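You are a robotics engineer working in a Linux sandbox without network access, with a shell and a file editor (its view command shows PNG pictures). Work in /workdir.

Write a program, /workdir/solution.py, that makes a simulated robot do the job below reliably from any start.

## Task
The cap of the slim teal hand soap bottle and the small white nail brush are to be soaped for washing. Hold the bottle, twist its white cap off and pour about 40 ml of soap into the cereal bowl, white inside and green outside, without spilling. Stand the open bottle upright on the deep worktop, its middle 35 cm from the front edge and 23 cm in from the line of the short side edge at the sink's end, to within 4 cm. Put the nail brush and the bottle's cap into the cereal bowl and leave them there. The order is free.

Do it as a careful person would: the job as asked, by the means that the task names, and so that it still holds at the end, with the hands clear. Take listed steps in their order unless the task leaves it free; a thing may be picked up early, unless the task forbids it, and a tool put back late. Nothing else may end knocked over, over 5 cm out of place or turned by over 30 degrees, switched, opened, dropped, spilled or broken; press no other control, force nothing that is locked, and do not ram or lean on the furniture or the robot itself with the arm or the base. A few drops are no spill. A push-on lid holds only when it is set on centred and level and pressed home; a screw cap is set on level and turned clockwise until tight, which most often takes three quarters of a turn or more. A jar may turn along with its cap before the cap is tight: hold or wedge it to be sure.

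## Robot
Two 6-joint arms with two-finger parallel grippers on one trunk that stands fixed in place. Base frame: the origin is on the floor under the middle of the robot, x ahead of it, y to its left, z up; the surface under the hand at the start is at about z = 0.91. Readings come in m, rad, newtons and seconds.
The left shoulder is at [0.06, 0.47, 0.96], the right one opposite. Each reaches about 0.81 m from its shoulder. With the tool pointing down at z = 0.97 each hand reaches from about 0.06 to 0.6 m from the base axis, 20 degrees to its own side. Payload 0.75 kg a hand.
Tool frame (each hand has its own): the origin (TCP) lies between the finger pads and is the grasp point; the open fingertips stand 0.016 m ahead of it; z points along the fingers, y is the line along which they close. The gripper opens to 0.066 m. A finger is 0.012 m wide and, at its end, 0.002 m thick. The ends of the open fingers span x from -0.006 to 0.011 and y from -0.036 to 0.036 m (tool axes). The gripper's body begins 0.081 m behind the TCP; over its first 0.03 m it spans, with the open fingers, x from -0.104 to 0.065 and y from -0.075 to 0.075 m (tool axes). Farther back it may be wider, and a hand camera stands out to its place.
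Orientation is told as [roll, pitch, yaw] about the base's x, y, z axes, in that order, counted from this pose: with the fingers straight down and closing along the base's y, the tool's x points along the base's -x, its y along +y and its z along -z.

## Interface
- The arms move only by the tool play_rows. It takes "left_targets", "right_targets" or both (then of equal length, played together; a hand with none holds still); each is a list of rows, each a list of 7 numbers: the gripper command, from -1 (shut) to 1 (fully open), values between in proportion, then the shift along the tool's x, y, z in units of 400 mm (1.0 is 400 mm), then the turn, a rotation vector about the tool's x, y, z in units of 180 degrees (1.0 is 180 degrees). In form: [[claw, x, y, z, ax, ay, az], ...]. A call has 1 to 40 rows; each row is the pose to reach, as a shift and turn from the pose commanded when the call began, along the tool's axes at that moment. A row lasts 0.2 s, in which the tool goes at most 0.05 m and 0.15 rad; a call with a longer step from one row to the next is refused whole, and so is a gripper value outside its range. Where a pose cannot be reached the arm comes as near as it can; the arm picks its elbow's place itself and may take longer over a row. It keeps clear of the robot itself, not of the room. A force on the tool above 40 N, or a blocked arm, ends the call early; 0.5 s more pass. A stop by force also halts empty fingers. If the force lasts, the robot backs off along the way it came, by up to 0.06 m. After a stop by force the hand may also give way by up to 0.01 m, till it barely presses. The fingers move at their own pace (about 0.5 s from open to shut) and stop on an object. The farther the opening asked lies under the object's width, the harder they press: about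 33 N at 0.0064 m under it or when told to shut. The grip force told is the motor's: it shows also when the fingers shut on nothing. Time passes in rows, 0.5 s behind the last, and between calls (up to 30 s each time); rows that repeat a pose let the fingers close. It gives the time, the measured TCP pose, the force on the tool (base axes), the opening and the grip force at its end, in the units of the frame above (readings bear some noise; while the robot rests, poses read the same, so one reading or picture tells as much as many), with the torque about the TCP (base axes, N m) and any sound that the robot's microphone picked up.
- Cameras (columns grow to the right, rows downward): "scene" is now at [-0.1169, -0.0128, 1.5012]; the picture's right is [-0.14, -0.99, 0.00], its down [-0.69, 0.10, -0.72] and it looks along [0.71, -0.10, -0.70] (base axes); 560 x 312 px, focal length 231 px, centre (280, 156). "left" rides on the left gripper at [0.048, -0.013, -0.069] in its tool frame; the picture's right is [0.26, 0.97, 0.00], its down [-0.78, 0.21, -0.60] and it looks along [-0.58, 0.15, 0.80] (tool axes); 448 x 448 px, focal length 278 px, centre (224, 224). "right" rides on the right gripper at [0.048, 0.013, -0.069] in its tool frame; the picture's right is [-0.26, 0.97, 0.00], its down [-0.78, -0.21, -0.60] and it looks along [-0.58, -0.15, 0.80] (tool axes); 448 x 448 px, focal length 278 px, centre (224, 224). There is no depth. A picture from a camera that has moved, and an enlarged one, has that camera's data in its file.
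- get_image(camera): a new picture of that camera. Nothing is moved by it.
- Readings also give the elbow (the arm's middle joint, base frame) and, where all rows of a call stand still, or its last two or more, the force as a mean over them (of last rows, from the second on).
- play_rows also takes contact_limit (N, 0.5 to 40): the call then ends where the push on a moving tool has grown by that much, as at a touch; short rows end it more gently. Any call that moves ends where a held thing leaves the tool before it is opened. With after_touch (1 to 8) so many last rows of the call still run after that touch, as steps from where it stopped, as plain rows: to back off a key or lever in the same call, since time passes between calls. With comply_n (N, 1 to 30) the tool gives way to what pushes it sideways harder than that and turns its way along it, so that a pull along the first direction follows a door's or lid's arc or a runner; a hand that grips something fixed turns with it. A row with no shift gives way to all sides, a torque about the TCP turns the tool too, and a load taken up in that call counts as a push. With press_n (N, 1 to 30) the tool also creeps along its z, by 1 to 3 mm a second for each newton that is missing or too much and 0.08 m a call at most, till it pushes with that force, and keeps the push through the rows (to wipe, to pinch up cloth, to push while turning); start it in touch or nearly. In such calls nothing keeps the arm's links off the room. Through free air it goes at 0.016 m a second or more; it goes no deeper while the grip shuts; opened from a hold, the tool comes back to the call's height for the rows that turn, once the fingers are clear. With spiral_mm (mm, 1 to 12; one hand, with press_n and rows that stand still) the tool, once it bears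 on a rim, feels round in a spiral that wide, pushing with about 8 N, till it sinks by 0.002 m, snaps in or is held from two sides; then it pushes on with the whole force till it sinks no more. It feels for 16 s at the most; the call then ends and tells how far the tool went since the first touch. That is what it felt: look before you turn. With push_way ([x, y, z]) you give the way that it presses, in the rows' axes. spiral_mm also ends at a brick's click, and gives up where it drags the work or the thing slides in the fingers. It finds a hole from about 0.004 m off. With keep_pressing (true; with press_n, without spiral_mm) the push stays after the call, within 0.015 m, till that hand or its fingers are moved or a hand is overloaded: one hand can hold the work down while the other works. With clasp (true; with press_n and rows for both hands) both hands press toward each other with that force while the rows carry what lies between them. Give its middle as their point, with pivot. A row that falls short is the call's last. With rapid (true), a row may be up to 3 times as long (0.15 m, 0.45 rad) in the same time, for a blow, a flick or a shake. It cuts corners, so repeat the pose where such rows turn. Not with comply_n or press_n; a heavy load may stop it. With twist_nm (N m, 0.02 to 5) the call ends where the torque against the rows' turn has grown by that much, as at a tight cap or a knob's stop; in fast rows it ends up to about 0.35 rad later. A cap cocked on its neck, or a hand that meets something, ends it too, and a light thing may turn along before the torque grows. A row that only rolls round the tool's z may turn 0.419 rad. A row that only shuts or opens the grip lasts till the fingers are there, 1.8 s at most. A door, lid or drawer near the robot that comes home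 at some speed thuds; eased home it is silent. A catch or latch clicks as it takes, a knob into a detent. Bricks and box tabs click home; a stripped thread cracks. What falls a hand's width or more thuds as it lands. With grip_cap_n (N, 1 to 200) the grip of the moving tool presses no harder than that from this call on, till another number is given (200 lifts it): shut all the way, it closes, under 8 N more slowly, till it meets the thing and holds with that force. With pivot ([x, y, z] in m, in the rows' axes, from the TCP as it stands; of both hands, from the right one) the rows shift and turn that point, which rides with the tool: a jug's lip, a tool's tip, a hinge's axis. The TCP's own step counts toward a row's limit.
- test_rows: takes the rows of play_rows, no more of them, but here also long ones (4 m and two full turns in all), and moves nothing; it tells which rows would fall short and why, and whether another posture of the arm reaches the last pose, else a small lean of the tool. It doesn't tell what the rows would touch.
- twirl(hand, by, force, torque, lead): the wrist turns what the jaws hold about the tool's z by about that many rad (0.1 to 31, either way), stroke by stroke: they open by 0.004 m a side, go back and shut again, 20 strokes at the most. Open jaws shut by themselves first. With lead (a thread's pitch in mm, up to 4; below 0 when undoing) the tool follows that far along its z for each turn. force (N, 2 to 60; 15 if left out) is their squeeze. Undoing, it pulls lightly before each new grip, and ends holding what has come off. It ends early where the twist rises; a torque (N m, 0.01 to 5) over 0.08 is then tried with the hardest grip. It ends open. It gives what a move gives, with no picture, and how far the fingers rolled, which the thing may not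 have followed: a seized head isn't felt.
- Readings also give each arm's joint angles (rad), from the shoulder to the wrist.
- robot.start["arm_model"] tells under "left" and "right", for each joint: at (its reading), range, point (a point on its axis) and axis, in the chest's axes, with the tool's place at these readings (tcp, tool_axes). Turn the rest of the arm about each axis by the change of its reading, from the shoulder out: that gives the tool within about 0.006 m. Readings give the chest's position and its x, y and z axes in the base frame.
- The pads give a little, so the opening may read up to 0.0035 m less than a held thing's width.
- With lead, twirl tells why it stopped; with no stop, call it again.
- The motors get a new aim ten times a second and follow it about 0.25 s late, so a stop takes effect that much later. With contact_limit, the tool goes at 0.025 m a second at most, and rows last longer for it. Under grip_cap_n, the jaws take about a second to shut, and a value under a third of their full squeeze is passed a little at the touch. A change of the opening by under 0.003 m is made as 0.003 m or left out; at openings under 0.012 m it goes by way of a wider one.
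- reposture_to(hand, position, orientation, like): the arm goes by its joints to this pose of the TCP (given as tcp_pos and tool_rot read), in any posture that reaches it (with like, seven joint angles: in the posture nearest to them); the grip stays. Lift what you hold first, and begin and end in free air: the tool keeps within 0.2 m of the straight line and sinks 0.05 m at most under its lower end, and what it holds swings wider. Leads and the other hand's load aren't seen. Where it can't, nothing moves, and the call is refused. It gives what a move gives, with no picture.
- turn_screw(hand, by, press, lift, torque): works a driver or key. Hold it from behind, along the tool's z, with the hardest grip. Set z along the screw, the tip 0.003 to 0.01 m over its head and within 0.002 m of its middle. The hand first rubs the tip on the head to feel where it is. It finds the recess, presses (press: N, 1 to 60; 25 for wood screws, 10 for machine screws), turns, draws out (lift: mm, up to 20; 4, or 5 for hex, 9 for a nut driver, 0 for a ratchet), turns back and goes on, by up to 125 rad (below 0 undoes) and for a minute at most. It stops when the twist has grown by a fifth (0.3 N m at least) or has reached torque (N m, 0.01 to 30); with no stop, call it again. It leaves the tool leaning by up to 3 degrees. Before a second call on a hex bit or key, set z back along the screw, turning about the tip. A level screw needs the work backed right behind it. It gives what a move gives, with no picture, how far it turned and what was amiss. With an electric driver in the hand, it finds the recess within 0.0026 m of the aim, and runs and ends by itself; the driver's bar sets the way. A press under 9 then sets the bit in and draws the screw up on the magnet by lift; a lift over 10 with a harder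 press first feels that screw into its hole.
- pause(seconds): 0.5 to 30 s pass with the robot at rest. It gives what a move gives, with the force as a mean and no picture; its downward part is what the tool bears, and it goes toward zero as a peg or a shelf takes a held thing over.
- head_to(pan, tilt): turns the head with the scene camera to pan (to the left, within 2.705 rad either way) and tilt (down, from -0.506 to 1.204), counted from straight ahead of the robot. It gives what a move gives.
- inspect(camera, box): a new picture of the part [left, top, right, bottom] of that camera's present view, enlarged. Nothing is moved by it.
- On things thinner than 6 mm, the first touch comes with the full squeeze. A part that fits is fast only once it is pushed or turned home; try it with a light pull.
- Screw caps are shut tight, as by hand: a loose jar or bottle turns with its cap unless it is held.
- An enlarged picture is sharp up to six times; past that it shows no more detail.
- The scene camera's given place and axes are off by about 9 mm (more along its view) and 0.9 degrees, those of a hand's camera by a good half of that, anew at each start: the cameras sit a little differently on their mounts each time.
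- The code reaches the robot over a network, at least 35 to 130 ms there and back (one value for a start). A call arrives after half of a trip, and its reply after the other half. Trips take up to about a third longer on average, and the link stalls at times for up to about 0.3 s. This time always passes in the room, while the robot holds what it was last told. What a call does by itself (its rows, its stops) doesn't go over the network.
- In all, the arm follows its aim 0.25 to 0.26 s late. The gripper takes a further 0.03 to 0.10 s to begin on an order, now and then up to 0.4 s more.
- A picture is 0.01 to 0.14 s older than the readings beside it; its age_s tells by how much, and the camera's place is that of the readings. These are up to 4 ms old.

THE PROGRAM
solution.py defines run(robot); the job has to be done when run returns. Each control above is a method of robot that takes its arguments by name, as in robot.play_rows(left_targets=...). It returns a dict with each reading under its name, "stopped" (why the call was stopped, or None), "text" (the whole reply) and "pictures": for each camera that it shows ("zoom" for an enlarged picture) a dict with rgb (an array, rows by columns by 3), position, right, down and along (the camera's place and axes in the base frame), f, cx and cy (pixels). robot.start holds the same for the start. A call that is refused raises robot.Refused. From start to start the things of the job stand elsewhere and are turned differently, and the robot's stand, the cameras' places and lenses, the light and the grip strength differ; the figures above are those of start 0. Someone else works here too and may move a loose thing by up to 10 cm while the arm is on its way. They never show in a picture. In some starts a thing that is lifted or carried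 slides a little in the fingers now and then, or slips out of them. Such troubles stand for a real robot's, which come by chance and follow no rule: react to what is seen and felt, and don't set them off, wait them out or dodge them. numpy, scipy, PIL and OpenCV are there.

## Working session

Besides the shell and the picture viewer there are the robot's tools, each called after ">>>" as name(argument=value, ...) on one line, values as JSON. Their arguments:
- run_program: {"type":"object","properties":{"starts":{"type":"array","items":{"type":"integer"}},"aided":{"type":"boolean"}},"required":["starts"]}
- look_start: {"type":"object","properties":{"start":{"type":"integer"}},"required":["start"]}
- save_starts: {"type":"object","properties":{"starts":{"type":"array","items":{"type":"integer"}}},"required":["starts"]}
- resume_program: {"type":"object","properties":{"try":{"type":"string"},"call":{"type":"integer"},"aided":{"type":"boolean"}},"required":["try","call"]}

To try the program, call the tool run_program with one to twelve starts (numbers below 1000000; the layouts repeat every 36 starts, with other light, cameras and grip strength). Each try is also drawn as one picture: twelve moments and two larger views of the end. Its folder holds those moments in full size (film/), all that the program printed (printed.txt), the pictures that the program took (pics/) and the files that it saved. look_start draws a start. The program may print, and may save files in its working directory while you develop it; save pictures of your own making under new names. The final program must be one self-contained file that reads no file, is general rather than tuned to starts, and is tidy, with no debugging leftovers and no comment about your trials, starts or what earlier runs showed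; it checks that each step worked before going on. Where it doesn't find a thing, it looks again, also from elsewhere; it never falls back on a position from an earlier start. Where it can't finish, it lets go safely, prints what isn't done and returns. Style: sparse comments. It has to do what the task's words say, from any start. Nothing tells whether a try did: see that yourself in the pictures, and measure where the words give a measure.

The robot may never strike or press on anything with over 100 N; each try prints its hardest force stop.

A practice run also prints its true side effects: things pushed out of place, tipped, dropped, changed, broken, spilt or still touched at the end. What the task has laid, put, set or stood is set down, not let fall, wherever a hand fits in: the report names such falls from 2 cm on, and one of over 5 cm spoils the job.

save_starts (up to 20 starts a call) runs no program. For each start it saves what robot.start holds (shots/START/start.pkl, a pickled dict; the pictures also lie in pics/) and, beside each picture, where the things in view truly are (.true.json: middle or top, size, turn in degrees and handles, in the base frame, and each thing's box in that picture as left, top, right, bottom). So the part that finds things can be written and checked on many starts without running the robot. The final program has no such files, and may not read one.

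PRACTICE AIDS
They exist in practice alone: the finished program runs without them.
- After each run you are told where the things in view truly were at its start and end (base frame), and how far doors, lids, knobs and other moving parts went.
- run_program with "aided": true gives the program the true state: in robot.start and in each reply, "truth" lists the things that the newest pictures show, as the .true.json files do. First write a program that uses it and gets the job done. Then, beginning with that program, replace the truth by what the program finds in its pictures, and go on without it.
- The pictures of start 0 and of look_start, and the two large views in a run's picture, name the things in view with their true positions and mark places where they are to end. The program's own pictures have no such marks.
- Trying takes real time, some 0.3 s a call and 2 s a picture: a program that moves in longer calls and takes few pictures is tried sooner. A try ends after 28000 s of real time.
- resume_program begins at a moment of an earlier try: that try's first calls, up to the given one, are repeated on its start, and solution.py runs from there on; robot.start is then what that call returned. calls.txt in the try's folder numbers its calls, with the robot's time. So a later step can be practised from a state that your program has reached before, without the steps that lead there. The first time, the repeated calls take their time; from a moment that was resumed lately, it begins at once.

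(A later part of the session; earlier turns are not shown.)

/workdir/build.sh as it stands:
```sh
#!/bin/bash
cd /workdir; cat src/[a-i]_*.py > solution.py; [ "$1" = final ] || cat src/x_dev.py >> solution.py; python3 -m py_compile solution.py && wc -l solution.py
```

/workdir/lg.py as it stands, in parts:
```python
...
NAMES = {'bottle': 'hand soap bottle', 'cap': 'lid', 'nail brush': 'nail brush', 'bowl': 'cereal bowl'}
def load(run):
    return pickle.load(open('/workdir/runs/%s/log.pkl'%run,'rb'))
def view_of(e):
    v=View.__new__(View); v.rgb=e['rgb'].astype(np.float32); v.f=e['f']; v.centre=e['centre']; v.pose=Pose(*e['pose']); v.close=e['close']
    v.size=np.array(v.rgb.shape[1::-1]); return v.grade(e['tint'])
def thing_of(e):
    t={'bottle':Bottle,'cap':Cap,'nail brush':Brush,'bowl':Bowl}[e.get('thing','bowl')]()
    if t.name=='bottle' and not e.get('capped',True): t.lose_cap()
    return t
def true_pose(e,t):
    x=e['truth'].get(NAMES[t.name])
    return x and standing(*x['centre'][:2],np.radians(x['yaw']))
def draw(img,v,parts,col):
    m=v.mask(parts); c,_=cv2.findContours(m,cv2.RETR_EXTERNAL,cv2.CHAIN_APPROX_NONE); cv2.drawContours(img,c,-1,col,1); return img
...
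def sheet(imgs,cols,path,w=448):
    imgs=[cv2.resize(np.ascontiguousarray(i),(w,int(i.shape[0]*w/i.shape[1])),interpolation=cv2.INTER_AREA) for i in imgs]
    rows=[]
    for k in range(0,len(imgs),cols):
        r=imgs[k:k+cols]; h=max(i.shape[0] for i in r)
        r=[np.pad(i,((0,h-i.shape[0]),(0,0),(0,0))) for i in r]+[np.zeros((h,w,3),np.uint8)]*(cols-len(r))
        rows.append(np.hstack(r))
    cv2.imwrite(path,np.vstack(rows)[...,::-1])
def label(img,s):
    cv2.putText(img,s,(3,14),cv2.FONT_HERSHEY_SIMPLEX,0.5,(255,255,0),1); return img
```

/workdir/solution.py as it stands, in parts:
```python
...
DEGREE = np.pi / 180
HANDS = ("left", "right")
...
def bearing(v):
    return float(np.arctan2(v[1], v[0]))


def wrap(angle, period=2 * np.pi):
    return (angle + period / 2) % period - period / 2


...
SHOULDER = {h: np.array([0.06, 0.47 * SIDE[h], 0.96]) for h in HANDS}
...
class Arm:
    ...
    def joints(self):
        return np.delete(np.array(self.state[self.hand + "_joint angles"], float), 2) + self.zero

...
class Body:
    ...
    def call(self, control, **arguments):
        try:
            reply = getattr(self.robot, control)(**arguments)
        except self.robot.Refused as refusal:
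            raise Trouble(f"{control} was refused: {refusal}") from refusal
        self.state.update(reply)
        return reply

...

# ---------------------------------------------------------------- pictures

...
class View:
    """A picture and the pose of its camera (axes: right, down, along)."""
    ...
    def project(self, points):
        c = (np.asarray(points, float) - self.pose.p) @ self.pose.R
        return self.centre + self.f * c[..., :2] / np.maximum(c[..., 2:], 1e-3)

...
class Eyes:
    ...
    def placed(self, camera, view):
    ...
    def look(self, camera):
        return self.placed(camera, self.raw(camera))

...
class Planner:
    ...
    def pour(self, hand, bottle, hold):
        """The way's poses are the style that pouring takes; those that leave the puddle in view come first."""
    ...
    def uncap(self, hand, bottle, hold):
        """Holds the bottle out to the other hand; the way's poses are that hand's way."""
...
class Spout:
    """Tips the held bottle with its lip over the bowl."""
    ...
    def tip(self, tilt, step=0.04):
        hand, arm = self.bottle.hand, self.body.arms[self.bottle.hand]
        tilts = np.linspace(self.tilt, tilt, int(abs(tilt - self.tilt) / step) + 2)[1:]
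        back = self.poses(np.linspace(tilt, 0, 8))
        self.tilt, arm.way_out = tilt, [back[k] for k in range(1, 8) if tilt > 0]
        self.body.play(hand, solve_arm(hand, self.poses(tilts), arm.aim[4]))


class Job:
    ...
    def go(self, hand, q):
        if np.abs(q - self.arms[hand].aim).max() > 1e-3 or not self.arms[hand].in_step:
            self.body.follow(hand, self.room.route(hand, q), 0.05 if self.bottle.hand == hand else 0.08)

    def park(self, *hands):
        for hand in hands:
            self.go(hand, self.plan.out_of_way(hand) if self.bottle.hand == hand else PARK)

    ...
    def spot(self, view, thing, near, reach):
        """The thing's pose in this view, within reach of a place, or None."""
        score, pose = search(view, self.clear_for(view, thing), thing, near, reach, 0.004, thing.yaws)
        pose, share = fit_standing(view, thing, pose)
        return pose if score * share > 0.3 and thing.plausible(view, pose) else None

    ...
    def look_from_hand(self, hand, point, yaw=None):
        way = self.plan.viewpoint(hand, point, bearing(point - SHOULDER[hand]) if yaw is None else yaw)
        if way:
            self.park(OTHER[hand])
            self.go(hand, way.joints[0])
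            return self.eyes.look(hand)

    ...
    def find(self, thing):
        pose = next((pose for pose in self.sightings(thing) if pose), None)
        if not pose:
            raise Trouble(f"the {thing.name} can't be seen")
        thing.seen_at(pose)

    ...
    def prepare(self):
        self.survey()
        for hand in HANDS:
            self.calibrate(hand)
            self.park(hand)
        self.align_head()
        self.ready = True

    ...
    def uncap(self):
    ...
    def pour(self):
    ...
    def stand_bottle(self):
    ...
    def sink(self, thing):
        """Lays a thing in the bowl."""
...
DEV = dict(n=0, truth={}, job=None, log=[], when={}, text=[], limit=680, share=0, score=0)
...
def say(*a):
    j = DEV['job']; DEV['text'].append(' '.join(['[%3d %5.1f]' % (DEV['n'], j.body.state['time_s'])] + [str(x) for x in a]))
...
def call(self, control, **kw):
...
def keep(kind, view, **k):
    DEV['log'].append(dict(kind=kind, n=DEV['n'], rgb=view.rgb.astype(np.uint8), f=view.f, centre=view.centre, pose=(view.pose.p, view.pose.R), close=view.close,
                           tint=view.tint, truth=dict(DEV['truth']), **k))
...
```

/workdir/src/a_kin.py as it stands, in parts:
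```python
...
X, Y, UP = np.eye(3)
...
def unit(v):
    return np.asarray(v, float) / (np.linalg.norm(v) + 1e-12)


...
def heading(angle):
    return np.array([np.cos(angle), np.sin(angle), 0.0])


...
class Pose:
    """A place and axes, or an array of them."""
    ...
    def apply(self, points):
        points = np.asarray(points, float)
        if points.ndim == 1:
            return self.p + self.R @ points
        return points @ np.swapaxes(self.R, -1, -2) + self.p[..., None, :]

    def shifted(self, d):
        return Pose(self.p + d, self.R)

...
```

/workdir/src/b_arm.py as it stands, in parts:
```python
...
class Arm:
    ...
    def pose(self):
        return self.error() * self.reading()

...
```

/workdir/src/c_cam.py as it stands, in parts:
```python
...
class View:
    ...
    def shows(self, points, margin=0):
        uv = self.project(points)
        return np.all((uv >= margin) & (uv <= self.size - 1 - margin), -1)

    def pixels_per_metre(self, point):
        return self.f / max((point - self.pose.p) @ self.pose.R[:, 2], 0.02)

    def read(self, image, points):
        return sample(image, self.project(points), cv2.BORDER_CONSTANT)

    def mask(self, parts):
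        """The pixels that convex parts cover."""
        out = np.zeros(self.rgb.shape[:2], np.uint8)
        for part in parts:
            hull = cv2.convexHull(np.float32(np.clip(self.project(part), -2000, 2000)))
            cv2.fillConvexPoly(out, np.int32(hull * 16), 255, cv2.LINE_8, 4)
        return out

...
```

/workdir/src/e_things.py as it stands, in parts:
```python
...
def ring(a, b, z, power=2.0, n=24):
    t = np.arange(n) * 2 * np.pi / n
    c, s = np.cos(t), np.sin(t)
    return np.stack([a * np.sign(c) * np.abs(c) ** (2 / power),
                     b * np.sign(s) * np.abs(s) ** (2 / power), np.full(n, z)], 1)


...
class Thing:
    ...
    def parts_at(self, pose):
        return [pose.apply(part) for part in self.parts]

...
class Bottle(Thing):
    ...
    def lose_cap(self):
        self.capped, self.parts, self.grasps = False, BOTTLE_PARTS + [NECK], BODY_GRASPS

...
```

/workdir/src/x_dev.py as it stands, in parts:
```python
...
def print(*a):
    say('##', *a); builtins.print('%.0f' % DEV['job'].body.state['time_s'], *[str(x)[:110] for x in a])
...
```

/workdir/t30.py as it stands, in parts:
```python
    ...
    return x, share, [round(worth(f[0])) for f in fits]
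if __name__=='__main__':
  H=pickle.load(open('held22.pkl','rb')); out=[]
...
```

```bash
cd /workdir; cat > t32.py <<'E'
from lg import *
import collections
rng=np.random.default_rng(0)
def vac(view,thing,pose,margin):
    parts=thing.parts_at(pose); mid=pose.apply(thing.middle)
    if not view.shows(mid,-view.size[0]/4) or (mid-view.pose.p)@view.pose.R[:,2]<0.05: return None
    m=view.mask(parts)>0; sc=view.pixels_per_metre(mid)
    core=ndimage.distance_transform_edt(m)>margin*sc
    if core.sum()<8: return None
    return float((view.bare*view.clear)[core].sum()/core.sum()), float(view.clear[core].mean()), core.sum()/sc**2*1e6
Z={'bottle':.991,'cap':.917,'nail brush':.929,'bowl':.944}
R=collections.defaultdict(list)
for run in sorted(glob.glob('runs/022*')):
    L=load(run[5:]); seen=set()
    for i,e in enumerate(L):
        if e['n'] in seen or (e['kind']=='rim' and i%6): continue
        seen.add(e['n']); v=view_of(e)
        for T in (Bottle,Cap,Brush,Bowl):
            t=T(); x=e['truth'].get(NAMES[t.name])
            if not x or abs(x['centre'][2]-Z[t.name])>0.0025 or x['tilt']>2 or x['n']!=e['n']: continue
            if t.name=='bottle': t.lose_cap()
            p=true_pose(e,t); a=rng.uniform(0,7)
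            r=vac(v,t,p,{'bowl':.012}.get(t.name,0.004))
            r2=vac(v,t,p.shifted(heading(a)*rng.uniform(.04,.1)),{'bowl':.012}.get(t.name,0.004))
            if r: R[t.name,v.close].append((r[0],r[1],r2[0] if r2 else np.nan,r2[1] if r2 else np.nan,run[5:],i))
for k,r in sorted(R.items()):
    a=np.array([x[:4] for x in r],float)
    print(k,len(a),'in place',np.percentile(a[:,0],[50,90,97,100]),'moved',np.nanpercentile(a[:,2],[10,25,50,75]), 'worst',sorted([(round(x[0],2),)+x[4:] for x in r])[-3:])
E
time python3 t32.py
```

```text
('bottle', False) 206 in place [0.002 0.032 0.106 0.209] moved [0.095 0.284 0.682 0.935] worst [(0.19, '022_start19', 1), (0.2, '022_start19', 0), (0.21, '022_start0', 2)]
('bottle', True) 63 in place [0.003 0.067 0.161 0.33 ] moved [0.049 0.264 0.444 0.795] worst [(0.14, '022_start21', 11), (0.27, '022_start21', 85), (0.33, '022_start21', 17)]
('bowl', False) 264 in place [0.05  0.129 0.156 0.187] moved [0.152 0.264 0.404 0.547] worst [(0.16, '022_start21', 84), (0.17, '022_start10', 5), (0.19, '022_start13', 16)]
('bowl', True) 112 in place [0.044 0.147 0.196 0.501] moved [0.    0.066 0.232 0.495] worst [(0.22, '022_start13', 101), (0.23, '022_start10', 84), (0.5, '022_start21', 26)]
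('cap', False) 6 in place [0.002 0.033 0.05  0.057] moved [0.929 0.985 0.998 1.   ] worst [(0.0, '022_start5', 64), (0.01, '022_start1', 62), (0.06, '022_start13', 82)]
('cap', True) 12 in place [0.026 0.16  0.17  0.17 ] moved [0.    0.    0.963 1.   ] worst [(0.08, '022_start26', 60), (0.17, '022_start13', 83), (0.17, '022_start13', 84)]
('nail brush', False) 130 in place [0.017 0.076 0.138 0.28 ] moved [0.009 0.498 0.903 1.   ] worst [(0.17, '022_start19', 6), (0.21, '022_start1', 0), (0.28, '022_start0', 2)]
('nail brush', True) 116 in place [0.032 0.181 0.313 0.413] moved [0.    0.112 0.519 0.967] worst [(0.34, '022_start1', 72), (0.38, '022_start13', 98), (0.41, '022_start21', 72)]
real	0m15.833s
user	0m15.451s
sys	0m0.404s
```

```bash
cd /workdir; for r in runs/022*; do echo -n "${r:9}: "; grep -E "gauge" $r/dev.txt | awk '{for(i=1;i<=NF;i++) if($i=="gauge") printf "%s@%s ", $(i+1), $(i+3)}' | tr ' ' '\n' | tail -17 | tr '\n' ' '; echo; done; sed -n 1,40p t24.py
```

```text
start0: 0.0@79.3 0.0@80.7 0.0@82.4 0.0@83.9 0.0@85.4 1.2@87.0 4.0@87.5 7.4@88.7 10.5@89.2 10.0@89.9 10.0@91.1 11.4@91.9 17.1@92.9 26.6@93.4 29.4@93.4 35.7@93.9 44.0@77.8 
start1: 0.0@76.4 0.0@78.1 0.0@79.5 0.0@81.1 0.0@82.5 0.0@83.9 0.0@85.4 1.3@86.8 5.2@87.6 8.7@88.7 10.0@89.5 10.0@90.1 13.0@91.1 22.0@91.6 26.9@92.1 35.6@92.7 37.8@76.7 
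start10: 1.5@78.0 1.5@79.1 1.4@79.9 1.4@80.8 1.5@81.6 1.5@81.8 1.5@83.0 2.5@83.9 4.7@84.7 7.4@85.4 10.3@86.0 12.9@86.7 17.9@87.7 25.5@88.4 30.8@88.4 37.5@88.8 43.7@72.8 
start11: 
start13: 1.7@76.8 1.8@77.6 1.7@78.6 1.9@79.3 1.8@80.1 1.7@80.6 1.7@81.9 2.1@82.2 3.5@83.3 6.5@84.0 9.3@85.0 10.0@85.5 14.6@86.3 21.1@87.0 27.4@87.6 33.8@87.7 43.5@71.9 
start19: 3.8@84.7 6.9@85.6 9.7@86.1 10.0@87.2 10.0@88.2 10.0@89.0 22.5@72.5 24.2@87.8 29.4@87.9 32.1@88.5 35.0@88.5 36.9@88.9 34.7@72.7 35.6@89.1 36.7@89.1 42.7@89.9 41.2@73.2 
start21: 0.0@76.4 0.0@77.9 0.0@79.5 0.0@81.0 0.0@82.5 0.0@83.9 3.0@85.2 6.1@85.9 9.6@86.8 10.0@87.6 10.0@88.5 14.2@89.3 20.3@89.5 28.9@90.5 30.3@90.7 38.5@90.8 43.4@75.4 
start24: 0.0@75.0 0.0@76.2 0.0@77.8 0.0@79.4 0.0@80.7 0.0@82.4 0.0@84.0 3.1@85.7 6.4@86.2 10.1@87.1 10.0@87.6 10.0@88.6 15.0@89.3 23.0@89.6 29.0@90.6 34.8@91.0 42.4@75.0 
start26: 0.1@72.9 0.1@74.3 0.1@75.6 0.1@77.1 0.1@78.6 0.1@80.4 0.1@81.7 0.1@83.3 0.1@84.6 2.8@86.3 7.9@86.9 10.0@87.9 11.7@88.5 20.2@89.4 24.8@89.6 32.7@90.4 37.1@73.8 
start28: 1.2@80.7 1.2@81.4 1.2@82.5 1.2@83.1 1.2@83.7 1.2@84.5 1.2@85.2 2.0@86.1 4.8@87.0 8.8@87.9 10.0@88.7 10.0@89.7 11.8@90.1 21.8@91.1 25.2@91.7 34.0@92.0 46.5@76.0 
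start3: 0.0@81.1 2.6@82.6 7.2@83.2 10.0@84.4 10.0@84.5 10.0@85.5 10.0@86.1 18.0@70.4 17.8@85.1 16.8@85.8 19.4@86.7 26.9@86.8 30.7@87.1 31.8@87.6 34.9@87.9 40.5@88.0 46.1@71.8 
start5: 0.0@76.5 0.0@78.1 0.0@79.4 0.0@81.0 0.0@82.5 0.0@83.8 0.0@85.3 1.8@86.8 5.0@87.7 8.8@88.4 10.0@89.0 10.0@89.9 15.5@90.6 18.2@91.1 26.8@92.0 31.2@92.4 40.3@76.4 
from lg import *
out=[]
for run in sys.argv[1:]:
    s=''
    for e in load(run):
        if e['kind'] in('rim',) and not e['close'] and 140<e['n']<212:
            v=view_of(e); B=Pose(*e['fit']); ml=soap_in_bowl(v,B,np.zeros(v.red.shape,bool))
            s+='%d:%s '%(e['n'],ml and round(ml,1)); last=e,v,B,ml
    print(run,s)
    e=[e for e in load(run) if e['kind']=='spot' and e['thing']=='bowl' and e['n']>=last[0]['n']][0]; v=view_of(e); B=Pose(*e['fit'])
    ml=soap_in_bowl(v,B,np.zeros(v.red.shape,bool)); print('later',e['n'],ml)
    e,v,B,ml=last
    img=cv2.resize(e['rgb'],None,fx=3,fy=3,interpolation=cv2.INTER_CUBIC)
    for m,c in ((ml,(255,0,0)),(40,(0,0,255))):
        r,z=np.interp(m,WALL_ML,WALL_RADIUS),np.interp(m,WALL_ML,WALL_HEIGHT)
        for uv in v.project(B.apply(np.vstack([ring(r,r,z,n=48),RIM]))): cv2.circle(img,tuple(np.int32((uv+.5)*3)),2,c,-1)
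    out.append(img[50:850,400:1350])
sheet(out,3,'v/a.png',620)
```

```bash
cd /workdir; cat > t33.py <<'E'
from lg import *
ims=[]
for run in sorted(glob.glob('runs/022*')):
    for e in load(run[5:]):
        if e['kind']=='sunk':
            v=view_of(e); t=thing_of(e); im=e['rgb'].copy()
            draw(im,v,t.parts_at(Pose(*e['at'])),(255,0,0)); draw(im,v,[Pose(*e['fit']).apply(ring(.044,.044,.02))],(0,0,255))
            ims.append(label(im,run[9:]+e['thing']))
print(len(ims)); sheet(ims[:20],5,'v/a.png',w=300)
E
python3 t33.py
```

```text
20
```

View /workdir/v/a.png

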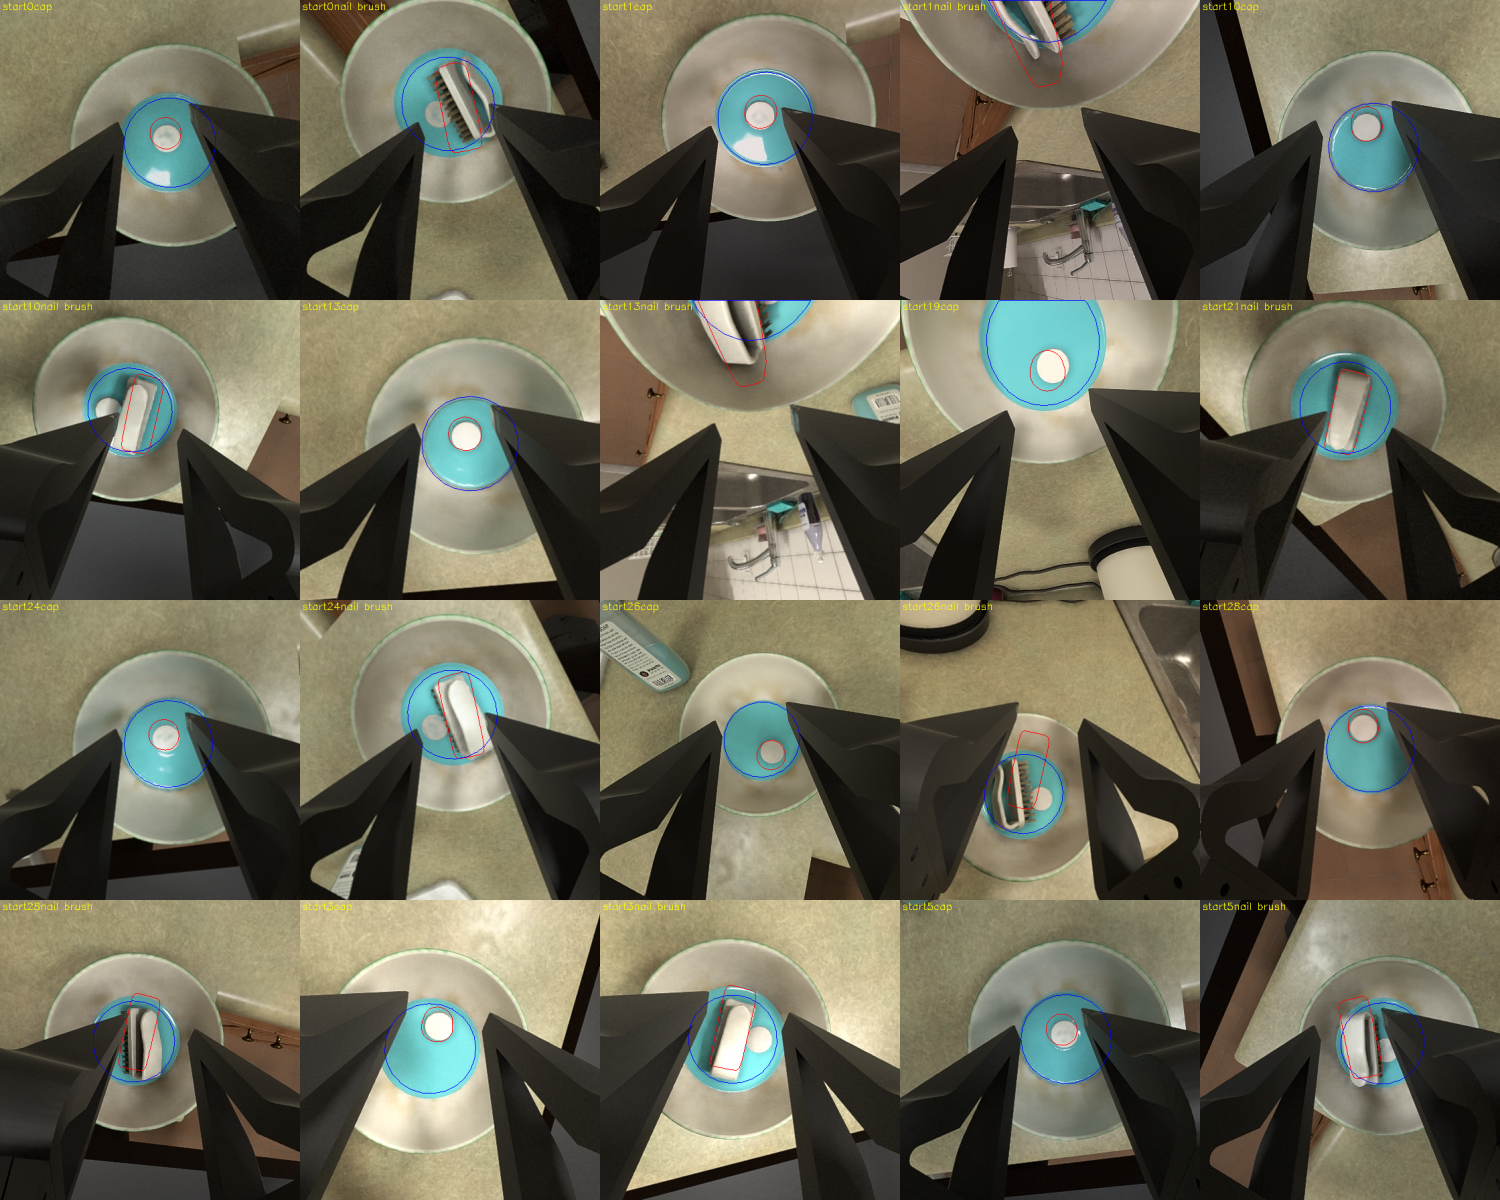

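```bash
cd /workdir; cat > t34.py <<'E'
from lg import *
ims=[]
for run in ['022_start0','022_start1','022_start5','022_start24','022_start26','022_start28','022_start3']:
    L=[e for e in load(run) if e['kind']=='spot' and e['thing']=='bottle' and e['close'] and e['reach']>0.01]
    for e in (L[0],L[-1]):
        v=view_of(e); P=Pose(*e['fit'])
        # rectified strip through the bottle's axis, facing the camera
        d=unit((P.p-v.pose.p)*[1,1,0]); r=np.cross(d,UP)
        a,z=np.meshgrid(np.linspace(-.04,.04,200),np.linspace(.17,-.01,450))
        im=np.uint8(v.read(v.rgb,P.p+a[...,None]*r+z[...,None]*UP)).copy()
        for k in range(0,17,2): y=int((.17-k/100)/.18*450); cv2.line(im,(0,y),(14,y),(255,0,0),1); cv2.putText(im,str(k),(15,y+4),0,.35,(255,0,0),1)
        ims.append(label(im,run[9:]+' %.0f'%np.degrees(np.arcsin(-unit(P.p+.08*UP-v.pose.p)[2]))))
sheet(ims,8,'v/a.png',w=200)
E
python3 t34.py
```

```text
(no output)
```

View /workdir/v/a.png

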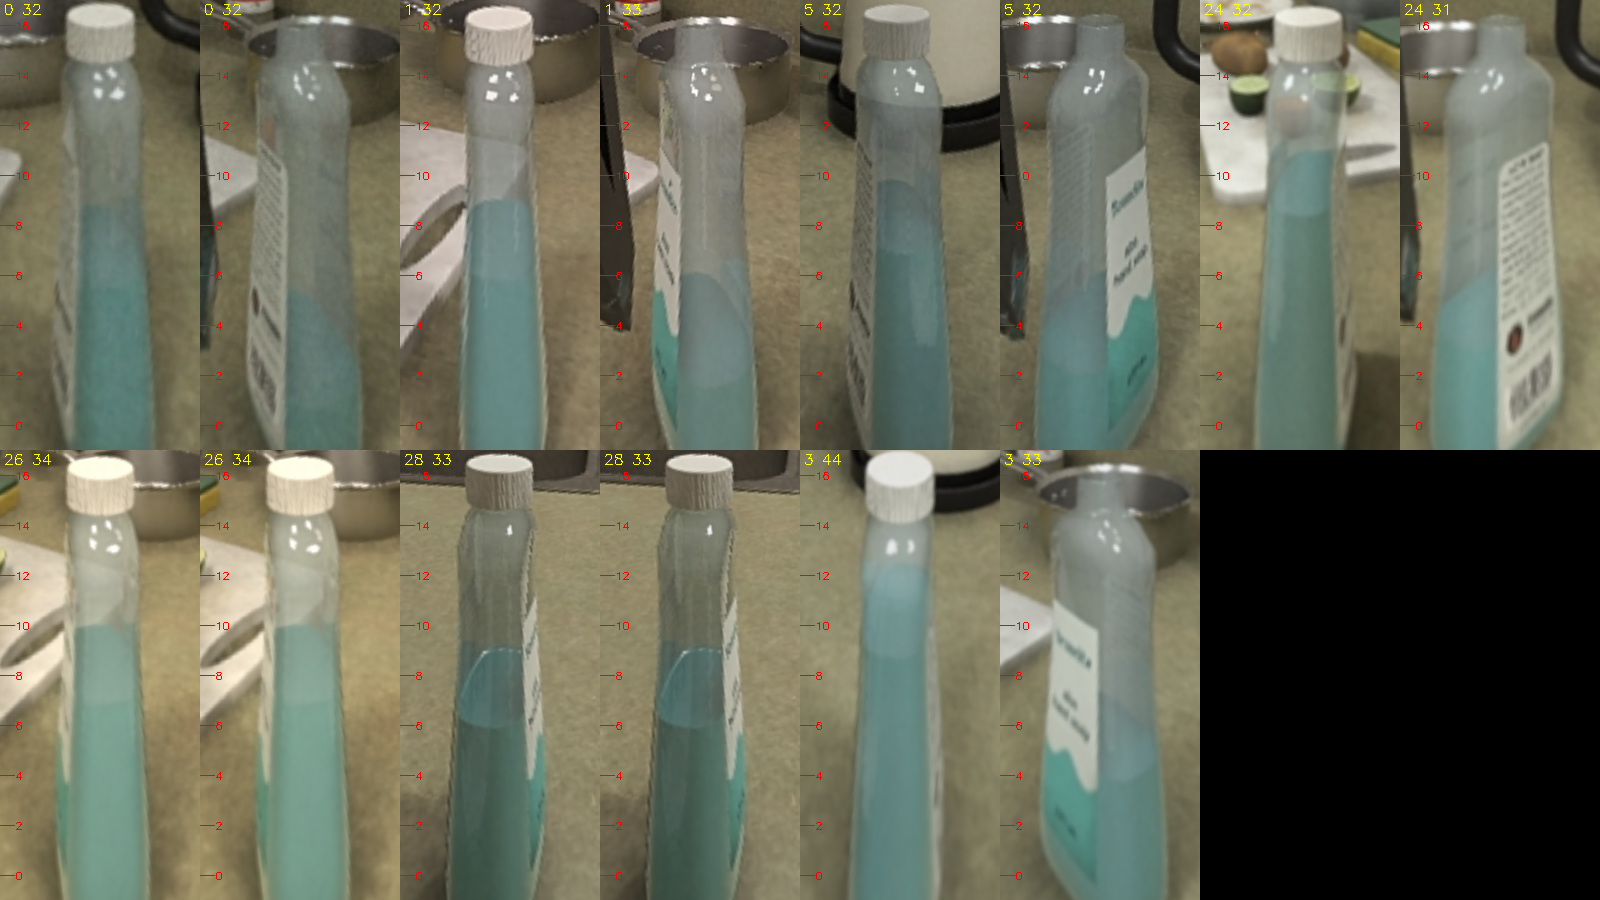

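```bash
cd /workdir; grep -rli "spil" runs/*/*.txt 2>/dev/null | head; grep -n "0.0107\|0.0151" *.py old/* 2>/dev/null | cut -c1-200 | head; python3 - <<'E'
import json,glob
f=glob.glob('shots/0/pics/*scene*.true.json')+glob.glob('shots/0/*scene*.true.json'); print(f)
for t in (lambda d:d if isinstance(d,list) else d.get('things',d))(json.load(open(f[0]))):
    if any(k in str(t) for k in ('bowl','soap','lid','nail')): print(t)
E
ls runs | tr '\n' ' '
```

```text
solution.py:601:BRUSH_BACK = np.vstack([ring(0.036, 0.014, 0.012, 8), ring(0.036, 0.014, 0.019, 8), ring(0.0297, 0.0107, 0.0347, 5)])
solution.py:605:WALL_HEIGHT = np.linspace(0.0107, 0.067, 60)
solution.py:606:WALL_RADIUS = np.interp(WALL_HEIGHT, [0.0107, 0.0151, 0.0187, 0.0235, 0.0272, 0.043, 0.058, 0.067],
['shots/0/pics/000_scene.true.json']
{'name': 'hand soap bottle', 'centre': [0.559, 0.026, 0.991], 'size': [0.06, 0.033, 0.162], 'yaw': -150.0, 'tilt': 0, 'foot_top_z': [0.91, 1.072], 'box': [240, 113, 256, 150]}
{'name': 'cereal bowl', 'centre': [0.348, -0.146, 0.944], 'size': [0.15, 0.148, 0.068], 'yaw': -174.0, 'tilt': 0, 'foot_top_z': [0.91, 0.978], 'box': [282, 152, 331, 192]}
{'name': 'nail brush', 'centre': [0.459, 0.239, 0.929], 'size': [0.072, 0.028, 0.038], 'yaw': -154.0, 'tilt': 0, 'foot_top_z': [0.91, 0.948], 'box': [182, 158, 197, 177]}
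{'name': 'lid', 'centre': [0.559, 0.026, 1.068], 'size': [0.027, 0.027, 0.015], 'yaw': -150.0, 'tilt': 0, 'foot_top_z': [1.06, 1.075], 'box': [241, 107, 250, 115]}
003_start5 004_start0 005_start0 006_start0 007_start0 008_start0 009_start0 010_start24 010_start7 011_start10 011_start13 011_start19 011_start28 012_start0 012_start11 012_start14 012_start21 012_start26 012_start3 013_start3 014_start14 015_start0 016_start0 017_start0 018_start0 019_start0 020_start0 021_start0 021_start14 021_start7 022_start0 022_start1 022_start10 022_start11 022_start13 022_start19 022_start21 022_start24 022_start26 022_start28 022_start3 022_start5 
```

```bash
cd /workdir; ./build.sh; cat > exp1.py <<'E'

def level_shots(job, tag):
    b = job.bottle
    for hand in HANDS:
        if job.room.load(hand): continue
        for flip in (0, np.pi):
            yaw = b.pose.yaw() + flip
            if abs(wrap(yaw - bearing(b.pose.p - SHOULDER[hand]))) > 1.3: continue
            v = job.look_from_hand(hand, b.pose.apply(b.middle), yaw)
            if v is None: continue
            pose = job.spot(v, b, b.pose.p, 0.03) or b.pose
            c = v.project(pose.apply(.07 * UP)); h = 0.1 * v.pixels_per_metre(pose.apply(.07 * UP)); c = np.clip(c, h, 448 - h)
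            z = job.eyes.placed(hand, View(job.body.call('inspect', camera=hand, box=[*(c - h).tolist(), *(c + h).tolist()])['pictures']['zoom']))
            keep('level', z, tag=tag, thing='bottle', capped=b.capped, fit=(pose.p, pose.R))
        job.park(hand)
def run(robot):
    job = DEV['job'] = Job(robot)
    try:
        job.prepare(); job.find(job.bottle); level_shots(job, 'before'); job.uncap()
        body, bottle = job.body, job.bottle
        job.park(*sorted(HANDS, key=lambda h: bottle.hand == h))
        real = job.bowl.pose
        job.bowl.pose = real.shifted(np.array([0.04, 0.15, 0]))
        way = job.plan.pour(bottle.hand, bottle, bottle.hold)
        spout = Spout(body, bottle, job.bowl.pose, way.poses); job.bowl.pose = real
        job.go(bottle.hand, way.joints[0])
        spout.tip(75 * DEGREE, 0.08); spout.tip((92.5 if real.p[0] < 0.36 else 88.5) * DEGREE, 0.005)
        body.call('pause', seconds=2.0); spout.tip(70 * DEGREE, 0.1); body.call('pause', seconds=2.0); spout.tip(0, 0.08)
        job.eyes.look('scene')
        job.stand_bottle(); job.sink(job.cap); job.park(*HANDS); level_shots(job, 'after')
    except BaseException as e:
        say(traceback.format_exc()); builtins.print('CRASH', repr(e))
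    pickle.dump(DEV['log'], open('log.pkl', 'wb')); open('dev.txt', 'w').write('\n'.join(DEV['text']) + '\n')
E
cat exp1.py >> solution.py; python3 -c "
import pickle; L=pickle.load(open('layouts.pkl','rb'))
for i in (0,3,24): print(L[i])"
```

```text
1899 solution.py
{'corner': array([ 0.25, -0.23]), 'bottle': [0.559, 0.026], 'byaw': -150.0, 'bowl': [0.348, -0.146], 'brush': [0.459, 0.239], 'nyaw': -154.0}
{'corner': array([ 0.25, -0.23]), 'bottle': [0.529, -0.101], 'byaw': 3.0, 'bowl': [0.408, -0.019], 'brush': [0.546, 0.087], 'nyaw': 170.0}
{'corner': array([ 0.3 , -0.38]), 'bottle': [0.594, -0.179], 'byaw': 58.0, 'bowl': [0.418, -0.243], 'brush': [0.356, -0.039], 'nyaw': -171.0}
```

>>> run_program(starts=[0,3], aided=true)

```text
start 0: the program ran to its end; ended at 287 s after 176 calls; force stops 0; side effects: spilled 46 ml or g; something was spilt; picture: runs/023_start0/film.png
truly, at the start (base frame, m): hand soap bottle middle [0.559, 0.026, 0.991], turned -150.0 degrees; cereal bowl middle [0.348, -0.146, 0.944], turned -174.0 degrees; deep worktop top [0.64, 0.42, 0.91], turned -90.0 degrees; nail brush middle [0.459, 0.239, 0.929], turned -154.0 degrees; lid middle [0.559, 0.026, 1.068], turned -150.0 degrees; scrubbing brush middle [0.37, 0.443, 0.952], turned -90.0 degrees; mug middle [0.37, 0.582, 0.957], turned -90.0 degrees; mug middle [0.37, 0.732, 0.957], turned -90.0 degrees; potato middle [0.585, 0.335, 0.939], turned -70.0 degrees; side plate middle [0.613, 0.59, 0.92], turned -90.0 degrees; spoon middle [0.605, 0.447, 0.919], turned -10.0 degrees; cucumber end middle [0.575, 0.235, 0.933], turned -90.0 degrees; potato middle [0.66, 0.315, 0.939], turned -20.0 degrees
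truly, at the end (base frame, m): hand soap bottle middle [0.604, -0.004, 0.991], turned -115.0 degrees; cereal bowl middle [0.348, -0.146, 0.944], turned -174.0 degrees; deep worktop top [0.64, 0.42, 0.91], turned -90.0 degrees; nail brush middle [0.459, 0.239, 0.929], turned -154.0 degrees; lid middle [0.356, -0.148, 0.925], turned 135.0 degrees; scrubbing brush middle [0.37, 0.443, 0.952], turned -90.0 degrees; mug middle [0.37, 0.582, 0.957], turned -90.0 degrees; mug middle [0.37, 0.732, 0.957], turned -90.0 degrees; potato middle [0.585, 0.335, 0.939], turned -70.0 degrees; side plate middle [0.613, 0.59, 0.92], turned -90.0 degrees; spoon middle [0.605, 0.447, 0.919], turned -10.0 degrees; cucumber end middle [0.575, 0.235, 0.933], turned -90.0 degrees; potato middle [0.66, 0.315, 0.939], turned -20.0 degrees
truly, parts that move: cutlery drawer slides from 0 (shut) to 420 (open) mm: 0 at the start, 0 to 0 on the way, 0 at the end; kettle lid turns from 0 (shut) to 82 (open) degrees: -0 at the start, -0 to -0 on the way, -0 at the end; kettle switch turns from 0 (shut) to 14 (open) degrees: 0 at the start, 0 to 0 on the way, 0 at the end

start 3: the program ran to its end; ended at 292 s after 198 calls; force stops 0; side effects: spilled 51 ml or g; something was spilt; picture: runs/023_start3/film.png
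truly, at the start (base frame, m): hand soap bottle middle [0.529, -0.101, 0.991], turned 3.0 degrees; cereal bowl middle [0.408, -0.019, 0.944], turned 87.0 degrees; deep worktop top [0.64, 0.42, 0.91], turned -90.0 degrees; nail brush middle [0.546, 0.087, 0.929], turned 170.0 degrees; lid middle [0.529, -0.101, 1.068], turned 3.0 degrees; cucumber end middle [0.575, 0.235, 0.933], turned -90.0 degrees; carrot top middle [0.6, 0.19, 0.933], turned -90.0 degrees; scrubbing brush middle [0.37, 0.443, 0.952], turned -90.0 degrees
truly, at the end (base frame, m): hand soap bottle middle [0.315, 0.184, 0.991], turned 47.0 degrees; cereal bowl middle [0.408, -0.019, 0.944], turned 87.0 degrees; deep worktop top [0.64, 0.42, 0.91], turned -90.0 degrees; nail brush middle [0.546, 0.087, 0.929], turned 170.0 degrees; lid middle [0.408, -0.036, 0.925], turned -173.0 degrees; scrubbing brush middle [0.37, 0.443, 0.952], turned -90.0 degrees; mug middle [0.37, 0.582, 0.957], turned -90.0 degrees; mug middle [0.37, 0.732, 0.957], turned -90.0 degrees; potato middle [0.585, 0.335, 0.939], turned -70.0 degrees; side plate middle [0.613, 0.59, 0.92], turned -90.0 degrees; spoon middle [0.605, 0.447, 0.919], turned -10.0 degrees; cucumber end middle [0.575, 0.235, 0.933], turned -90.0 degrees; potato middle [0.66, 0.315, 0.939], turned -20.0 degrees
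truly, parts that move: kettle lid turns from 0 (shut) to 82 (open) degrees: -0 at the start, -0 to -0 on the way, -0 at the end; cutlery drawer slides from 0 (shut) to 420 (open) mm: 0 at the start, 0 to 0 on the way, 0 at the end
```

```bash
cd /workdir; cat > t35.py <<'E'
from lg import *
ims=[]
def strip(e,tag):
    v=view_of(e); P=Pose(*e['fit'])
    d=unit((P.p-v.pose.p)*[1,1,0]); r=np.cross(d,UP)
    a,z=np.meshgrid(np.linspace(-.03,.03,240),np.linspace(.17,-.02,760))
    im=v.read(v.rgb,P.p+a[...,None]*r+z[...,None]*UP); lo,hi=np.percentile(im[100:700,70:170],[1,99.5])
    im=np.uint8(np.clip((im-lo*.8)/(hi-lo*.8),0,1)*255).copy()
    for k in range(0,17): y=int((.17-k/100)/.19*760); cv2.line(im,(0,y),(24,y),(255,0,0),1); cv2.line(im,(216,y),(240,y),(255,0,0),1); cv2.putText(im,str(k),(25,y+4),0,.4,(255,0,0),1)
    return label(im,tag+' el%.0f az%.0f'%(np.degrees(np.arcsin(-unit(P.p+.06*UP-v.pose.p)[2])),np.degrees(wrap(bearing(d)-P.yaw(),np.pi))))
if __name__=='__main__':
  for run in ['023_start0','023_start3']:
    for e in load(run):
        if e['kind']=='level': ims.append(strip(e,run[9:]+e['tag'][:3]))
  sheet(ims,8,'v/a.png',w=240)
E
python3 t35.py
```

```text
(no output)
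```

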